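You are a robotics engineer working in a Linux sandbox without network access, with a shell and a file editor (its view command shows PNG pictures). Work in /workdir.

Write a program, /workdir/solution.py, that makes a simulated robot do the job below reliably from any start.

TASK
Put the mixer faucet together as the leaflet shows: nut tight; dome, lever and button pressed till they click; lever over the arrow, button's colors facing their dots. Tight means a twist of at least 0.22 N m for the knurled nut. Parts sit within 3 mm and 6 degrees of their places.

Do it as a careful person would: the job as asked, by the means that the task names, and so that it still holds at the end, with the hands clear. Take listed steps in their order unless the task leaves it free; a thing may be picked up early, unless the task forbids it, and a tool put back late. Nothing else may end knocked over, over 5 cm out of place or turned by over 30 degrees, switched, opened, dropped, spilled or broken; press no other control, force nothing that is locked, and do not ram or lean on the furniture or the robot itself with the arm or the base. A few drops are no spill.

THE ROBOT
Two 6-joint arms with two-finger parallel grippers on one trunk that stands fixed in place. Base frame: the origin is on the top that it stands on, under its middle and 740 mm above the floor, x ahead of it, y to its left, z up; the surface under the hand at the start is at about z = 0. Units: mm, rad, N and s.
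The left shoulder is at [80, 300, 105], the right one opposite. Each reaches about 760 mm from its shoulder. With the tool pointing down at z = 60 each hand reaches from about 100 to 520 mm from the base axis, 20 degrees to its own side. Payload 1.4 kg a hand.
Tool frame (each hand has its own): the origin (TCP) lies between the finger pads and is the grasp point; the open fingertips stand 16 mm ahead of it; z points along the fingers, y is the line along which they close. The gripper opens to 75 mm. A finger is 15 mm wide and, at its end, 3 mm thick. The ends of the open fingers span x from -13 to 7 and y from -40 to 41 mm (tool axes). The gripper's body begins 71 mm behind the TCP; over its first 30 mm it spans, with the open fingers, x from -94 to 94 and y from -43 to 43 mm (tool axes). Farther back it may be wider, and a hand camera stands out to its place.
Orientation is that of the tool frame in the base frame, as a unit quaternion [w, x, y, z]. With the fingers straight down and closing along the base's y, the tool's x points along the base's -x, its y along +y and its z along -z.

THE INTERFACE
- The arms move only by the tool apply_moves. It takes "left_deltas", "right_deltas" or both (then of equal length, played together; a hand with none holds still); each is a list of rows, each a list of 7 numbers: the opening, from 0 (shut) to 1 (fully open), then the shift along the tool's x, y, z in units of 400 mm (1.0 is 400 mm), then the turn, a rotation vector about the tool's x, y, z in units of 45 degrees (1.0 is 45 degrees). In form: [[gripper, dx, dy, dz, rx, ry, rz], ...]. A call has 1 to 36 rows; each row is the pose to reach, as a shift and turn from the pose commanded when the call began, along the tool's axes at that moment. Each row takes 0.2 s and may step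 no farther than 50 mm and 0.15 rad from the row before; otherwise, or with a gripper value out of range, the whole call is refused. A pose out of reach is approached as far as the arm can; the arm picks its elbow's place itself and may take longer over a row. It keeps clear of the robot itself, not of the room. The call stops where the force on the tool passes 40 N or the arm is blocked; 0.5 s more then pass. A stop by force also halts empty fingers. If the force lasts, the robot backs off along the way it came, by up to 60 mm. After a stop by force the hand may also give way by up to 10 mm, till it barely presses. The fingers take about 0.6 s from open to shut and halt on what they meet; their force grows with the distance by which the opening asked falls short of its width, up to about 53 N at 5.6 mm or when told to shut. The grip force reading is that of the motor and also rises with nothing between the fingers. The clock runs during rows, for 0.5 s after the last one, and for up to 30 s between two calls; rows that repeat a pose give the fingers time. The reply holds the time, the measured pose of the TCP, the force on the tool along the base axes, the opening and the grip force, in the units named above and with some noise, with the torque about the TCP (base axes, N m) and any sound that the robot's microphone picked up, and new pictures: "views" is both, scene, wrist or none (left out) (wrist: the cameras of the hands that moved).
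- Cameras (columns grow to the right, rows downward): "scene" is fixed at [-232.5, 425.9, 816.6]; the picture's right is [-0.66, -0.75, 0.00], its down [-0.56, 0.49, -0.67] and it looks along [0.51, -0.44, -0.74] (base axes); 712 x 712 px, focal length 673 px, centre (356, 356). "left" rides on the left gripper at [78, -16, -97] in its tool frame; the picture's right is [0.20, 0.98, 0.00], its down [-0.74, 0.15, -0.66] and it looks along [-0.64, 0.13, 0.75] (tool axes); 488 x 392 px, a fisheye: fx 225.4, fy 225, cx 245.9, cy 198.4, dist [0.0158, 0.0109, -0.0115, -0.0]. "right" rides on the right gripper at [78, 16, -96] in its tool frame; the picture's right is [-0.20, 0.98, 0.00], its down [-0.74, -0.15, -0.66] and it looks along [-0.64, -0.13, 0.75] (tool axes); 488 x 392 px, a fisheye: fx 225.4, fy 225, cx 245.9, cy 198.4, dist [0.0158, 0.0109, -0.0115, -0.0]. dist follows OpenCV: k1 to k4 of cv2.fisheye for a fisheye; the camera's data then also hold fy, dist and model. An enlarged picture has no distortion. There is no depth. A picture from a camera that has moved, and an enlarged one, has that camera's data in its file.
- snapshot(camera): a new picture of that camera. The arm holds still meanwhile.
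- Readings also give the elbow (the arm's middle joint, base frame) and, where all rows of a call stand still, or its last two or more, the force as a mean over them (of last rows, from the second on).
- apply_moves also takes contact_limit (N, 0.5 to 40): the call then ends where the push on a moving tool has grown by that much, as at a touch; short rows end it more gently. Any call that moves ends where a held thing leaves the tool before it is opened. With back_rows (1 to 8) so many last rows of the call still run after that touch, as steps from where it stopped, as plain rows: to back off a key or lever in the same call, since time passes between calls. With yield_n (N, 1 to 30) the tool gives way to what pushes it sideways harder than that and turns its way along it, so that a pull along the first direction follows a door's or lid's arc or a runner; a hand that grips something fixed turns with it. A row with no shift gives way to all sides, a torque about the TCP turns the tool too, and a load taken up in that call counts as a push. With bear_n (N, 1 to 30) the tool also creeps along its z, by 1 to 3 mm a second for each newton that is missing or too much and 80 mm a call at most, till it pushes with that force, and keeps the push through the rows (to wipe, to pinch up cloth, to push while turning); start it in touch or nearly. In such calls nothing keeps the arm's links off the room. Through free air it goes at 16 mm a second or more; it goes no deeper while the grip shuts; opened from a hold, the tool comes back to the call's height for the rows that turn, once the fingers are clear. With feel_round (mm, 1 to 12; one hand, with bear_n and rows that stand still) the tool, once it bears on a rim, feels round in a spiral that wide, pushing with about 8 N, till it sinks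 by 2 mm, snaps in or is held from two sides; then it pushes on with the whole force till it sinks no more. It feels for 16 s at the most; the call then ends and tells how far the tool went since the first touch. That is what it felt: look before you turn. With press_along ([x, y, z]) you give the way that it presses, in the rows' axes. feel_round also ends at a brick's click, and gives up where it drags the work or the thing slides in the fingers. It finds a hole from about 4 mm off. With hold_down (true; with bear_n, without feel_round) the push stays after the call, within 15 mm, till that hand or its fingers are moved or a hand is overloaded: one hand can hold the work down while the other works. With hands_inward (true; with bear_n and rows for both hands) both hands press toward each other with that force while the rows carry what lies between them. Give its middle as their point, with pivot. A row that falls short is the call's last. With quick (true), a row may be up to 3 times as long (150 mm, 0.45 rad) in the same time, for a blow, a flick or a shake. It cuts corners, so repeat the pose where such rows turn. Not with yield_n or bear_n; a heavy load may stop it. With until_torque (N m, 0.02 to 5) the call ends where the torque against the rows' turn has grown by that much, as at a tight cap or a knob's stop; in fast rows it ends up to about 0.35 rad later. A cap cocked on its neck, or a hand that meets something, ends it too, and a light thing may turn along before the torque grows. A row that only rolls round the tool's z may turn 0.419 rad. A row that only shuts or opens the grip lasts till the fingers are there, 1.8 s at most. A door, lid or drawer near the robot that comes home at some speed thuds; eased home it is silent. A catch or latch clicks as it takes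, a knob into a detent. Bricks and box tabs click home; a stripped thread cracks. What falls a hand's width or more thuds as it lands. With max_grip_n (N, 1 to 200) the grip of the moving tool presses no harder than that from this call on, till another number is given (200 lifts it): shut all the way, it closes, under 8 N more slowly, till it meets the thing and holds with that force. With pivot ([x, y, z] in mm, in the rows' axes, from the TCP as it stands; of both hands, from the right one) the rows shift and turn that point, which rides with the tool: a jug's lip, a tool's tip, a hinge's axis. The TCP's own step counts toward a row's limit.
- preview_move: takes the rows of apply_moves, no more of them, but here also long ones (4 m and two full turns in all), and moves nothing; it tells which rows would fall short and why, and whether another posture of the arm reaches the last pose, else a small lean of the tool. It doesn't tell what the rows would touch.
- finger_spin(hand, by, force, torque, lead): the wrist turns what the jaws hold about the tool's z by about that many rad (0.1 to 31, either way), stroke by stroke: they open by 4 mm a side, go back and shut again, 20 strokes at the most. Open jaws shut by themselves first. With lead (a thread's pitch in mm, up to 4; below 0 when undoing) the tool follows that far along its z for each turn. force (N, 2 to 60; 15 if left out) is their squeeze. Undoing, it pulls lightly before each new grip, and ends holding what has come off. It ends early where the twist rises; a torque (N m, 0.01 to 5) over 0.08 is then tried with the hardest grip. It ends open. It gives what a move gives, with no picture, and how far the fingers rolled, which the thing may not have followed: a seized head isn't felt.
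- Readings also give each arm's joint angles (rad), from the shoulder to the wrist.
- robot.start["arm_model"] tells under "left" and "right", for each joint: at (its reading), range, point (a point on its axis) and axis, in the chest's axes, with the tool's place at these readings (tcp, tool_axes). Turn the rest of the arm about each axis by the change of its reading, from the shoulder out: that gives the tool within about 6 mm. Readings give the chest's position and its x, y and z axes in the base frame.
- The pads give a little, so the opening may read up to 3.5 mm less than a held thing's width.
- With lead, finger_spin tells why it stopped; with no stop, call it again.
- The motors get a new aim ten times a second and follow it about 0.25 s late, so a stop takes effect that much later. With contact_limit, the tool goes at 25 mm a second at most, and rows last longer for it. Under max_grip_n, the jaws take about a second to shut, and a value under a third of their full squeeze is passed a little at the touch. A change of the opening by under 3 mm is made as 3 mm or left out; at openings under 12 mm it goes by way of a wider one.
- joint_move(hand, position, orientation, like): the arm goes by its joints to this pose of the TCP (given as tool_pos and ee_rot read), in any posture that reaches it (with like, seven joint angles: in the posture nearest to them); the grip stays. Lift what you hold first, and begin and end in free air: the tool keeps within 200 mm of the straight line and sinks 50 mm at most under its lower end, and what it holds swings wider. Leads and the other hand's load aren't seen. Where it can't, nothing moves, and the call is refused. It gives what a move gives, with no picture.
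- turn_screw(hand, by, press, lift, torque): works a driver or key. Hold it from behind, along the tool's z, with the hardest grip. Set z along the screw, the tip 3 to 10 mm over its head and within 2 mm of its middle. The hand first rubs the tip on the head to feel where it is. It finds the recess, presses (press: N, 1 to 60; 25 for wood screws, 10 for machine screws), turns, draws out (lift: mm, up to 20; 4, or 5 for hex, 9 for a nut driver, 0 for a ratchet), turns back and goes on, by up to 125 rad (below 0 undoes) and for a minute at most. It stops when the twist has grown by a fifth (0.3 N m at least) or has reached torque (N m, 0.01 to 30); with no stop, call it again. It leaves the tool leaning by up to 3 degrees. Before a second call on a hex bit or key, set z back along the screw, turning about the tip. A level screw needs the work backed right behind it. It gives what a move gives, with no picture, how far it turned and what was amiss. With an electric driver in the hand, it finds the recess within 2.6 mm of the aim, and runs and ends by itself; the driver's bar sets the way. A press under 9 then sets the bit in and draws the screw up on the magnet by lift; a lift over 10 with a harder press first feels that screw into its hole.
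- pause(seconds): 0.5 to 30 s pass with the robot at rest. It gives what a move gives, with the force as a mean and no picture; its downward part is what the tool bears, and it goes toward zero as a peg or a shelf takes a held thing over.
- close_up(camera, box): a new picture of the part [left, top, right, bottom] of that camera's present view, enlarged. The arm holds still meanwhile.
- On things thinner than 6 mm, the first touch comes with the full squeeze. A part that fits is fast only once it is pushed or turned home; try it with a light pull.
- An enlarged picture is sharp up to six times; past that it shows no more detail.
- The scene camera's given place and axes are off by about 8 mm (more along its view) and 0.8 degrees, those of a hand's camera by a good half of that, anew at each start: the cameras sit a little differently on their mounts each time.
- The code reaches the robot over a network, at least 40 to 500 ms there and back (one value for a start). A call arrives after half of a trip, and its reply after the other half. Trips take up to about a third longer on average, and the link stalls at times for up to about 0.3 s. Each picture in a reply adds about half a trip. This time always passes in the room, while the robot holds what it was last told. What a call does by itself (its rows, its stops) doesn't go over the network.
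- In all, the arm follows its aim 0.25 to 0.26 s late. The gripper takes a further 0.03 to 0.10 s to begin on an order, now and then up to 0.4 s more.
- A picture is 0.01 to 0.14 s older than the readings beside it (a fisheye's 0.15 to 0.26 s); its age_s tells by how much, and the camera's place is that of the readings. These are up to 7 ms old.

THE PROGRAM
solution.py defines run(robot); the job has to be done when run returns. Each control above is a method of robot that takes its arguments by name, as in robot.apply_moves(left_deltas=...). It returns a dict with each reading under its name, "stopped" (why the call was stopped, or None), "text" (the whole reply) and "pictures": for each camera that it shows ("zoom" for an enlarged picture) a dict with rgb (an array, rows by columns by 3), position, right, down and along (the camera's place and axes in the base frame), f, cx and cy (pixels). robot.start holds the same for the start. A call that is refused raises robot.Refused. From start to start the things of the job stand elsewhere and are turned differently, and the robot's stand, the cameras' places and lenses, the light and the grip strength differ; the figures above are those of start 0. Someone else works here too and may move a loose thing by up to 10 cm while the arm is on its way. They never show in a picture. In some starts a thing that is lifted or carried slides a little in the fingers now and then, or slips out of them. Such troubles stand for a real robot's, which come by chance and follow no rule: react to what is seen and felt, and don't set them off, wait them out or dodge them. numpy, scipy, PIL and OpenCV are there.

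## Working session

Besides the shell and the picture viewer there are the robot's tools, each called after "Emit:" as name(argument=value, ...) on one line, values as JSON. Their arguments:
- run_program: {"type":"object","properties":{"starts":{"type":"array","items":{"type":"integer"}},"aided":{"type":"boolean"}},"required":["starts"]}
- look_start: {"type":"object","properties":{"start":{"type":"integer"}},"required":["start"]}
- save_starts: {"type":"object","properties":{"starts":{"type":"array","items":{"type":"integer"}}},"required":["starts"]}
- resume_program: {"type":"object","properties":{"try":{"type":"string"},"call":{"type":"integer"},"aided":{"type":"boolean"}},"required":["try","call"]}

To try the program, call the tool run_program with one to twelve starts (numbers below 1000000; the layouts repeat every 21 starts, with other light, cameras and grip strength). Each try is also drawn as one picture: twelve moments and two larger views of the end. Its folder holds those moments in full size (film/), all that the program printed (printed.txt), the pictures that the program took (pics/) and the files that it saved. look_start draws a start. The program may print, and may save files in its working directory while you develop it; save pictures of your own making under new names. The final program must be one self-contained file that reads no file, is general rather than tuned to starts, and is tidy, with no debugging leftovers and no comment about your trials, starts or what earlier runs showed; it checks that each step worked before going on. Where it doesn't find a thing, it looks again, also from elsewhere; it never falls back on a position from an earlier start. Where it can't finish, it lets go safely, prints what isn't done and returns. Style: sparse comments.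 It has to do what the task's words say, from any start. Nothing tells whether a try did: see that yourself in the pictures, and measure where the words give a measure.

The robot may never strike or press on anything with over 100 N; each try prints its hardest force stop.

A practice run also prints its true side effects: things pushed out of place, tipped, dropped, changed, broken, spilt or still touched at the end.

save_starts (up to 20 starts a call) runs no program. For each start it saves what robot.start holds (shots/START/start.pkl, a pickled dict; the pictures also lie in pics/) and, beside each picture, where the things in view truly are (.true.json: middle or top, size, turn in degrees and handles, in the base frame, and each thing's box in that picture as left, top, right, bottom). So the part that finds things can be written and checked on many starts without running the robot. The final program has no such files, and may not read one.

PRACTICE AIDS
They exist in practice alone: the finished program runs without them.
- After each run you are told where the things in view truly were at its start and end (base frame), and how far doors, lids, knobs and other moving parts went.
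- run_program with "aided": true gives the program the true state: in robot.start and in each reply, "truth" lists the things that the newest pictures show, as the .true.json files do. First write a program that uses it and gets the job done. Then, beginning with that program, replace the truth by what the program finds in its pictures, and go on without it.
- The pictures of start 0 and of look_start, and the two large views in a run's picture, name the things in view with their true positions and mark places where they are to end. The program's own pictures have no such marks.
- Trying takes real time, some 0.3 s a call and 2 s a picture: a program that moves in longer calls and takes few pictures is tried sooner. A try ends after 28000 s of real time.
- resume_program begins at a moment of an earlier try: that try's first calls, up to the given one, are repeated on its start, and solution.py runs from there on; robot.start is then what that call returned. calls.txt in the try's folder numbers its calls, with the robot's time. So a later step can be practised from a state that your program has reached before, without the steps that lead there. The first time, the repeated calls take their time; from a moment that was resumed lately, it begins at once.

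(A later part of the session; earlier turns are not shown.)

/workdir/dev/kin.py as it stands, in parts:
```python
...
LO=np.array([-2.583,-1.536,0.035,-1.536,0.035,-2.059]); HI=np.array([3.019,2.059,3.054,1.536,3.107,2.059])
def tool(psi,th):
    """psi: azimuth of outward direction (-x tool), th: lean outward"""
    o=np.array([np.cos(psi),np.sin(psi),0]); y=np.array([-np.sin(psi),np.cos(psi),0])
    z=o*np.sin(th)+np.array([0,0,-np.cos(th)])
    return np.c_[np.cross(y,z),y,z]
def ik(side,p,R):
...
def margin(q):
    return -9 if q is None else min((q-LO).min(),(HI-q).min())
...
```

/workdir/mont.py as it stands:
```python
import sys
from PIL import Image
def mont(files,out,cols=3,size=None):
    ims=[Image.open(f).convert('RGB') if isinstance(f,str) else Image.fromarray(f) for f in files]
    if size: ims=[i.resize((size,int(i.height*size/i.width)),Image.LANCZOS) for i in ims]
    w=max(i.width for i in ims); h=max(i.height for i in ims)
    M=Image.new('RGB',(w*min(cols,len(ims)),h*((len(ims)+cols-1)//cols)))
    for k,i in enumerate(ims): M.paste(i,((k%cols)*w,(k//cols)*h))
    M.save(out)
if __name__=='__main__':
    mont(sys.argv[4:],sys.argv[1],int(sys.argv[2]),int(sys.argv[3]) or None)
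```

```bash
cd /workdir/dev; cat > base.py <<'EOF'
import numpy as np, pickle, cv2, time
from scipy.spatial.transform import Rotation as Rot
from kin import ik, tool, margin, LO, HI
np.set_printoptions(precision=2,suppress=True,linewidth=170)
rad=np.radians
def pose(R,p):
    T=np.eye(4); T[:3,:3]=R; T[:3,3]=p; return T
def inv(T): return pose(T[:3,:3].T,-T[:3,:3].T@T[:3,3])
def rv(R): return Rot.from_matrix(R[:3,:3]).as_rotvec()
def rm(v): return Rot.from_rotvec(v).as_matrix()
def fk(side,q):
    s=1 if side=='left' else -1
    R=rm([0,0,-s*q[0]]); p=np.array([60,300*s,105.])+R@[20,0,0]
    R=R@rm([0,q[1],0]); p=p+R@[0,0,264]
    R=R@rm([0,q[2]-np.pi/2,0]); p=p+R@[245,0,60]
    R=R@rm([0,q[3]-np.pi/2,0]); p=p+R@[0,0,-74]
    R=R@rm([s*(q[4]-np.pi/2),0,0])@rm([0,0,s*q[5]])@np.diag([-1,1,-1])
    return pose(R,p+R@[44,0,166.3])
def rd(r,side):
    w,x,y,z=r[side+'_ee_rot']
    return pose(Rot.from_quat([x,y,z,w]).as_matrix(),r[side+'_tool_pos'])
def camT(p): return pose(np.c_[p['right'],p['down'],p['along']],p['position'])
def project(pic,T,P):
    c=(np.asarray(P)-T[:3,3])@T[:3,:3]
    if 'dist' in pic:
        r=np.hypot(c[...,0],c[...,1]); a=np.arctan2(r,c[...,2]); k=pic['dist']
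        d=a*(1+k[0]*a**2+k[1]*a**4+k[2]*a**6+k[3]*a**8)/np.maximum(r,1e-9)
        return np.stack([pic['f']*d*c[...,0]+pic['cx'],pic['fy']*d*c[...,1]+pic['cy']],-1)
    return c[...,:2]/c[...,2:]*pic['f']+[pic['cx'],pic['cy']]
class Dev:
    def __init__(s,robot):
        s.r=robot; s.last=robot.start; s.log=[]; s.grip={'left':1.,'right':1.}
        s.cmd={h:rd(s.last,h) for h in s.grip}
        s.fish={h:{k:v for k,v in robot.start['pictures'][h].items() if k!='rgb'} for h in s.grip if h in robot.start['pictures']}
        s.mount={h:inv(rd(s.last,h))@camT(s.fish[h]) for h in s.fish}
    def T(s,h): return rd(s.last,h)
    def q(s,h): return np.delete(s.last[h+'_joint angles'],2)
    def rows(s,h,Ts,g=None,**kw):
        if g is not None: s.grip[h]=g
        for i in range(0,len(Ts),36):
            rows=[]
            for T in Ts[i:i+36]:
                D=inv(s.cmd[h])@T
                rows.append([s.grip[h],*(D[:3,3]/400),*(rv(D)/(np.pi/4))])
            s.last=s.r.apply_moves(**{h+'_deltas':[[float(v) for v in r] for r in rows]},**kw); s.cmd[h]=T
            if s.last['stopped']: print('STOP',s.last['stopped']); break
        return s.last
    def line(s,h,T,step=30,hold=0,**kw):
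        D=inv(s.cmd[h])@T; n=int(max(np.linalg.norm(D[:3,3])/step,np.linalg.norm(rv(D))/0.12))+1
        return s.rows(h,[s.cmd[h]@pose(rm(rv(D)*k/n),D[:3,3]*k/n) for k in range(1,n+1)]+[T]*hold,**kw)
    def jmove(s,h,T,hold=0,**kw):
        q0=ik(h,s.cmd[h][:3,3],s.cmd[h][:3,:3]); q1=ik(h,T[:3,3],T[:3,:3])
        assert margin(q1)>0,q1
        n=1
        while True:
            Ts=[fk(h,q0+(q1-q0)*k/n) for k in range(n+1)]
            if all(np.linalg.norm((inv(a)@b)[:3,3])<40 and np.linalg.norm(rv(inv(a)@b))<0.13 for a,b in zip(Ts,Ts[1:])): break
            n+=1
        return s.rows(h,Ts[1:]+[T]*hold,**kw)
    def zoom(s,h,P,radius):
        if h=='scene': pic=s.r.start['pictures']['scene']; T=camT(pic); W,H=712,712
        else: pic=s.fish[h]; T=s.T(h)@s.mount[h]; W,H=488,392
        c=project(pic,T,P); r=pic['f']*radius/np.linalg.norm(np.asarray(P)-T[:3,3])
        box=[max(0,c[0]-r),max(0,c[1]-r),min(W,c[0]+r),min(H,c[1]+r)]
        return s.r.close_up(camera=h,box=[int(round(b)) for b in box])['pictures']['zoom']
    def snap(s,h): return s.r.snapshot(camera=h)['pictures'][h]
    def rec(s,**kw):
        s.log.append(dict(kw,reading={k:v for k,v in s.last.items() if k not in('pictures','text')},cmd=dict(s.cmd)))
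    def save(s): pickle.dump(dict(log=s.log,start=s.r.start),open('log.pkl','wb'))
    def truth(s,name): return [t for t in s.r.start['truth'] if t['name']==name]
EOF
cat > exp1.py <<'EOF'
from base import *
def run(robot):
    D=Dev(robot)
    B=np.array(D.truth('faucet block')[0]['centre']); B[2]=30
    D.rec(kind='scene',z=D.zoom('scene',B,130))
    rng=np.random.default_rng(0)
    for h,s in (('left',1),('right',-1)):
        D.jmove(h,pose(tool(s*0.5,rad(25)),[300,s*400,230]))
    for h,s in (('left',1),('right',-1)):
        home=D.cmd[h]
        az=np.arctan2(B[1]-300*s,B[0]-60)
        n=0
        while n<26:
            psi=az+rng.uniform(-1.0,1.0); th=rad(rng.uniform(0,45)); 
            p=B+[rng.uniform(-130,60),s*rng.uniform(-60,200),rng.uniform(125,230)]
            T=pose(tool(psi,th)@rm([rng.uniform(-.2,.2),0,0]),p)
            if margin(ik(h,p,T[:3,:3]))<0.08: continue
            c=project(D.fish[h],T@D.mount[h],B)
            if not(70<c[0]<420 and 45<c[1]<170): continue
            n+=1
            D.jmove(h,T,hold=2)
            E=inv(T)@D.T(h)
            print(h,p,np.degrees([psi-az,th]),'err',D.T(h)[:3,3]-p,np.degrees(rv(E)),D.last[h+'_ft_force'])
            D.rec(kind='cal',h=h,z=D.zoom(h,B+[0,0,20],125))
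        D.jmove(h,home)
    D.save()
EOF
cat > ../solution.py <<'EOF'
import sys; sys.path.insert(0,'/workdir/dev')
from exp1 import run
EOF
python3 -c "
from base import *
for h in ('left','right'):
    q=np.array([.3,.5,1.2,1.0,1.2,.7]); T=fk(h,q); print(ik(h,T[:3,3],T[:3,:3]))"
```

```text
[0.3 0.5 1.2 1.  1.2 0.7]
[0.3 0.5 1.2 1.  1.2 0.7]
```

Emit:
run_program(starts=[0,18], aided=true)

```text
start 0: the program ran to its end; ended at 132 s after 109 calls; force stops 0; side effects: none; picture: runs/004_start0/film.png
truly, at the start (base frame, mm): foot ring middle [277.0, 218.0, 10.0], turned -98.0 degrees; glide ring middle [275.0, 394.0, 15.0], turned -94.0 degrees; glide ring middle [269.0, 307.0, 15.0], turned -94.0 degrees; swivel spout middle [354.0, 316.0, 57.0], turned 176.0 degrees; valve cartridge middle [352.0, -236.0, 42.0], turned -66.0 degrees; knurled nut middle [370.0, -310.0, 18.0], turned -92.0 degrees; dome cover middle [367.0, -398.0, 13.0], turned -92.0 degrees; faucet lever middle [253.0, -414.0, 11.0], turned 70.0 degrees; hot and cold button middle [299.0, -345.0, 11.0], turned -63.0 degrees; parts tray middle [311.0, 304.0, 37.0], turned -94.0 degrees; parts tray middle [328.0, -309.0, 11.0], turned -92.0 degrees; faucet block middle [315.0, -13.0, 61.0], turned -90.0 degrees; leaflet middle [572.0, -23.0, 133.0], turned -80.0 degrees
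truly, at the end (base frame, mm): foot ring middle [277.0, 218.0, 10.0], turned -98.0 degrees; glide ring middle [275.0, 394.0, 15.0], turned -94.0 degrees; glide ring middle [269.0, 307.0, 15.0], turned -94.0 degrees; swivel spout middle [354.0, 316.0, 57.0], turned 176.0 degrees; valve cartridge middle [352.0, -236.0, 42.0], turned -66.0 degrees; knurled nut middle [370.0, -310.0, 18.0], turned -92.0 degrees; dome cover middle [367.0, -398.0, 13.0], turned -92.0 degrees; faucet lever middle [253.0, -414.0, 11.0], turned 70.0 degrees; hot and cold button middle [299.0, -345.0, 11.0], turned -63.0 degrees; parts tray middle [328.0, -309.0, 11.0], turned -92.0 degrees; parts tray middle [311.0, 304.0, 37.0], turned -94.0 degrees; faucet block middle [315.0, -13.0, 61.0], turned -90.0 degrees
r [0.16 1.79 4.87] [ 0.58 -1.24 -0.01] [0.0, -0.6, -1.0]
right [301.05 -52.54 214.41] [ 5.24 27.56] err [-0.55 -0.06 -1.71] [-0.43  0.73 -0.2 ] [0.2, 0.8, 0.6]
right [ 200.45 -180.56  253.88] [-8.25 37.94] err [ 0.95 -0.64  3.22] [ 0.31 -0.71 -0.15] [0.3, 0.8, 1.4]
right [ 343.22 -122.61  181.1 ] [11.9  23.18] err [-3.92 -5.09 -1.8 ] [-0.62  0.42  0.58] [-1.0, -0.6, -0.8]
right [280.18  -0.67 186.07] [-6.91 34.81] err [-0.48 -1.23  4.13] [-0.64 -0.27 -0.14] [0.0, -0.2, 0.3]
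right [ 292.96 -186.99  202.03] [-25.11  32.88] err [2.04 1.39 1.67] [ 0.23 -0.62  0.08] [0.7, 1.2, 0.5]
right [ 304.41 -185.81  172.85] [19.87 25.57] err [-0.81 -1.59 -0.95] [ 0.6   0.63 -0.05] [-2.1, -0.3, -0.7]
right [226.14 -45.54 178.39] [-14.37  21.29] err [-0.54 -0.36 -2.29] [ 0.06  0.78 -0.31] [0.7, -0.2, -0.3]
right [186.25  -0.54 199.19] [-44.09  30.11] err [-0.95 -1.96 -0.19] [-0.4   0.3  -0.18] [0.5, -2.1, -1.4]
right [303.49 -51.14 229.39] [-43.66  19.21] err [-2.39  0.84 -0.09] [-0.07 -0.8   0.13] [-1.9, -0.4, -1.9]
right [189.79  -1.05 180.4 ] [-25.93  42.21] err [-0.69  1.25 -2.2 ] [ 0.18  0.59 -0.42] [0.2, 1.1, -0.5]
right [ 227.28 -149.68  167.3 ] [ 3.  20.9] err [1.12 1.98 0.2 ] [ 0.46 -0.34 -0.  ] [0.2, 1.0, 0.9]
right [248.04 -16.88 231.17] [ 8.76 35.79] err [-1.94 -3.22 -0.07] [-0.19  0.56 -0.06] [-0.5, -1.3, -2.2]
right [236.53 -53.14 173.25] [-43.04  27.73] err [0.67 1.94 4.25] [-1.16 -0.32  0.38] [0.4, 0.1, 1.1]
right [ 236.63 -100.1   222.83] [-36.36  35.19] err [-0.73 -0.    0.77] [ 0.6  -0.18  0.11] [-0.4, 1.4, 0.9]
right [ 328.9  -172.95  169.35] [-28.96  34.77] err [-0.5  -0.05  3.75] [ 0.15 -0.71  0.21] [-0.9, 0.4, 1.3]
right [ 324.52 -172.74  188.86] [-3.46 14.66] err [-1.62 -0.46  0.14] [ 0.33 -0.18  0.11] [-1.2, -0.4, -0.8]
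right [ 240.07 -164.75  164.42] [56.34 41.36] err [-0.47 -0.45  0.38] [-0.18  0.75  0.49] [1.3, 0.2, 0.8]
right [ 241.18 -107.84  192.35] [31.47  8.86] err [-0.48 -0.96 -1.05] [-0.14 -0.51 -0.26] [-0.6, -1.8, -1.9]
right [ 268.28 -182.6   215.43] [-10.82  39.11] err [-0.48 -1.2   1.17] [ 0.18  0.73 -0.71] [0.6, 1.7, 0.5]
right [307.4   -8.18 168.66] [-28.38  37.06] err [-3.4  -3.72 -3.56] [-0.13  0.72 -0.29] [0.2, -1.3, 0.0]
right [187.93 -99.67 175.08] [-36.63  34.78] err [ 0.67  1.37 -0.98] [-0.74  0.3   0.06] [0.9, 0.4, 0.9]
right [240.75 -71.71 159.8 ] [-2.36 24.71] err [-3.15 -3.59  0.  ] [ 0.39  0.19 -0.09] [-1.3, -0.4, -1.1]
right [ 279.17 -172.38  155.4 ] [46.7  33.87] err [1.33 0.68 1.1 ] [ 0.41  0.28 -0.11] [0.8, 0.8, 0.7]

start 18: the program ran to its end; ended at 164 s after 109 calls; force stops 0; side effects: none; picture: runs/004_start18/film.png
truly, at the start (base frame, mm): foot ring middle [184.0, 129.0, 6.0], turned 57.0 degrees; glide ring middle [281.0, 212.0, 15.0], turned -87.0 degrees; glide ring middle [286.0, 124.0, 15.0], turned -87.0 degrees; swivel spout middle [369.0, 145.0, 57.0], turned -177.0 degrees; valve cartridge middle [328.0, -283.0, 42.0], turned -156.0 degrees; knurled nut middle [362.0, -398.0, 18.0], turned -90.0 degrees; dome cover middle [362.0, -486.0, 13.0], turned -90.0 degrees; faucet lever middle [212.0, -420.0, 12.0], turned 96.0 degrees; hot and cold button middle [251.0, -542.0, 7.0], turned -74.0 degrees; parts tray middle [320.0, -398.0, 11.0], turned -90.0 degrees; parts tray middle [327.0, 127.0, 37.0], turned -87.0 degrees; faucet block middle [315.0, -113.0, 61.0], turned -90.0 degrees; leaflet middle [560.0, -44.0, 133.0], turned -98.0 degrees
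truly, at the end (base frame, mm): foot ring middle [184.0, 129.0, 6.0], turned 57.0 degrees; glide ring middle [281.0, 212.0, 15.0], turned -87.0 degrees; glide ring middle [286.0, 124.0, 15.0], turned -87.0 degrees; swivel spout middle [369.0, 145.0, 57.0], turned -177.0 degrees; valve cartridge middle [328.0, -283.0, 42.0], turned -156.0 degrees; knurled nut middle [362.0, -398.0, 18.0], turned -90.0 degrees; dome cover middle [362.0, -486.0, 13.0], turned -90.0 degrees; faucet lever middle [212.0, -420.0, 12.0], turned 96.0 degrees; hot and cold button middle [251.0, -542.0, 7.0], turned -74.0 degrees; parts tray middle [320.0, -398.0, 11.0], turned -90.0 degrees; parts tray middle [327.0, 127.0, 37.0], turned -87.0 degrees; faucet block middle [315.0, -113.0, 61.0], turned -90.0 degrees
0.98 -0.23  2.03] [-0.23  0.44 -0.36] [0.3, 0.5, 0.2]
right [ 292.96 -286.99  202.03] [-25.11  32.88] err [2.44 0.39 2.07] [ 0.47 -0.67  0.  ] [1.8, 1.2, -0.1]
right [ 304.41 -285.81  172.85] [19.87 25.57] err [-1.61  0.71 -0.75] [0.39 0.56 0.08] [-1.6, 1.1, -1.0]
right [ 226.14 -145.54  178.39] [-14.37  21.29] err [-1.44  1.24 -1.59] [-0.38  0.43 -0.35] [0.9, 0.1, 0.9]
right [ 186.25 -100.54  199.19] [-44.09  30.11] err [-1.35 -0.66 -2.89] [-0.2   0.46 -0.26] [0.6, -0.9, -1.1]
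right [ 303.49 -151.14  229.39] [-43.66  19.21] err [-2.99 -1.06 -2.29] [0.5  0.05 0.07] [0.0, 0.1, -1.5]
right [ 189.79 -101.05  180.4 ] [-25.93  42.21] err [ 0.21 -0.45 -0.5 ] [-0.04  0.86 -0.34] [0.7, 0.9, 1.6]
right [ 227.28 -249.68  167.3 ] [ 3.  20.9] err [3.32 0.68 1.  ] [ 0.49 -0.34  0.21] [0.8, 0.4, 1.1]
right [199.35 -55.44 185.74] [40.28 40.01] err [-0.25 -2.66 -2.24] [ 0.01  0.66 -0.05] [-0.1, -1.5, -0.6]
right [ 248.04 -116.88  231.17] [ 8.76 35.79] err [-2.04  1.58 -3.87] [-0.43  0.03 -0.42] [-0.4, -0.1, -1.0]
right [ 236.53 -153.14  173.25] [-43.04  27.73] err [1.27 1.44 2.95] [-1.14 -0.16  0.19] [0.1, -1.3, 1.4]
right [ 236.63 -200.1   222.83] [-36.36  35.19] err [-0.23 -0.6   1.17] [0.25 0.21 0.08] [-0.7, 0.8, 1.6]
right [ 324.52 -272.74  188.86] [-3.46 14.66] err [-1.02 -0.06 -1.76] [ 0.44 -0.02  0.04] [-1.5, -0.3, -1.8]
right [ 241.18 -207.84  192.35] [31.47  8.86] err [1.92 1.54 0.95] [ 0.13 -0.56  0.42] [0.6, -0.7, 0.9]
right [300.92 -56.66 166.73] [10.58  9.32] err [-1.82 -4.04  1.17] [ 0.64 -0.02 -0.14] [-0.8, -1.2, -1.2]
right [ 268.28 -282.6   215.43] [-10.82  39.11] err [-0.58  1.2   0.37] [0.24 0.53 0.49] [0.2, -0.3, 0.4]
right [ 307.4  -108.18  168.66] [-28.38  37.06] err [-4.1  -1.12  3.24] [-0.25  0.02 -0.21] [-0.3, -0.7, 0.0]
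right [ 187.93 -199.67  175.08] [-36.63  34.78] err [0.27 2.77 0.92] [-0.68  0.05  0.08] [1.1, -0.5, 1.3]
right [ 240.75 -171.71  159.8 ] [-2.36 24.71] err [-2.75 -2.39 -2.1 ] [0.42 0.59 0.2 ] [-0.5, 0.4, -1.2]
right [ 279.17 -272.38  155.4 ] [46.7  33.87] err [-2.27 -0.22 -2.3 ] [0.11 0.55 0.29] [-0.8, 1.6, -1.2]
right [ 289.42 -236.58  202.4 ] [44.25 39.71] err [-2.42 -1.42 -6.7 ] [-0.7   0.76  0.64] [-0.1, -0.3, -0.7]
right [ 294.69 -187.17  209.28] [20.89 37.91] err [ 0.61 -0.23 -1.38] [-0.56  0.2   0.09] [0.6, -0.1, 0.9]
right [ 219.1  -176.56  216.16] [ 3.2 38.4] err [0.3  1.86 2.24] [-0.23 -0.68 -0.16] [1.4, -0.2, 0.7]
right [ 340.74 -199.8   167.89] [27.75 23.91] err [-0.84 -0.4  -3.69] [0.28 0.06 0.1 ] [-1.6, -0.4, -0.9]
```

```bash
cd /workdir/dev; python3 -c "
import pickle,sys
sys.path.insert(0,'..')
from mont import mont
L=pickle.load(open('../runs/004_start0/log.pkl','rb'))['log']
mont([l['z']['rgb'] for l in L[1:53:9]],'../pics/m.png',3)
print([(l['z']['rgb'].shape,l['z']['f']) for l in L[1:53:9]])
"
```

```text
[((488, 488, 3), 243.1), ((488, 488, 3), 222.4), ((488, 488, 3), 192.6), ((488, 488, 3), 360.1), ((488, 488, 3), 479.6), ((488, 488, 3), 441.3)]
```

View /workdir/pics/m.png

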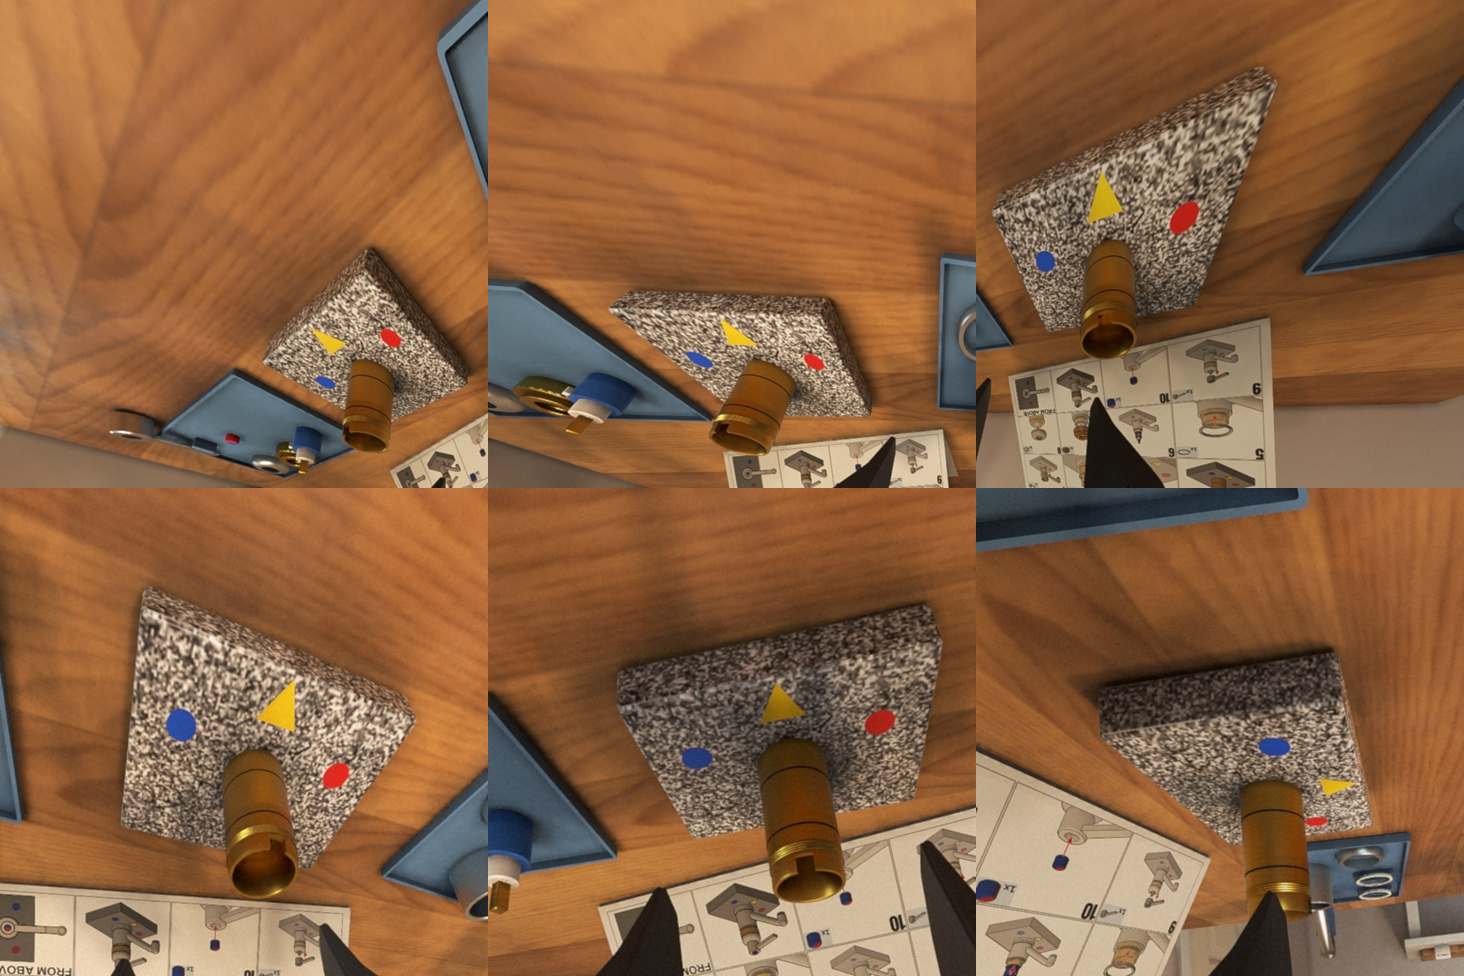

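```bash
cd /workdir/dev; cat > blk0.py <<'EOF'
from base import *
import json
from PIL import Image
from scipy.optimize import least_squares
p=json.load(open('../runs/002_start0/pics/005_zoom.json')); p['rgb']=np.array(Image.open('../runs/002_start0/pics/005_zoom.png').convert('RGB'))
T0=camT(p)
# hand-picked corners (top: left, near, right, far; bottom: near)
uv=np.array([[-1,332],[266,583],[679,298],[408,84],[267,642]],float)
def f(x):
    T=pose(rm(x[:3])@T0[:3,:3],T0[:3,3]+x[3:6]); h=x[6]
    P=np.array([[65,85,h],[-65,85,h],[-65,-85,h],[65,-85,h],[-65,85,0]])+[315,-13,0]
    return np.r_[(project(p,T,P)-uv).ravel(),x[:3]/0.014*0.5,x[3:6]/10*.5]
r=least_squares(f,[0,0,0,0,0,0,30],x_scale=[.01]*3+[1]*4); x=r.x; print(x,r.fun)
T=pose(rm(x[:3])@T0[:3,:3],T0[:3,3]+x[3:6])
def back(uv,z):
    d=T[:3,:3]@np.r_[(np.array(uv)-[p['cx'],p['cy']])/p['f'],1]; return T[:3,3]+d*(z-T[2,3])/d[2]-[315,-13,0]
for n,uv_ in dict(red=(243,440),redl=(214,440),blue=(514,263),t1=(386,403),t2=(450,360),t3=(471,427)).items(): print(n,back(uv_,x[6]))
for z in (119,121): print(back((335,115),z),back((263,115),z),back((407,115),z))
EOF
python3 blk0.py
```

```text
[ 0.    0.01 -0.01 -5.46 20.51 13.15 29.57] [-0.1   1.07 -0.98 -1.17  0.4   1.35 -0.27 -1.17  0.95 -0.06  0.04  0.47 -0.29 -0.27  1.03  0.66]
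red [-18.8   55.29  29.57]
redl [-12.98  61.92  29.57]
blue [-18.99 -56.33  29.57]
t1 [-36.32  12.86  29.57]
t2 [-36.19 -13.62  29.57]
t3 [-60.7   -0.33  29.57]
[ -0.11   0.85 119.  ] [ 13.84  16.8  119.  ] [-14.07 -15.11 119.  ]
[ -1.67   2.14 121.  ] [ 12.24  18.05 121.  ] [-15.59 -13.77 121.  ]
```

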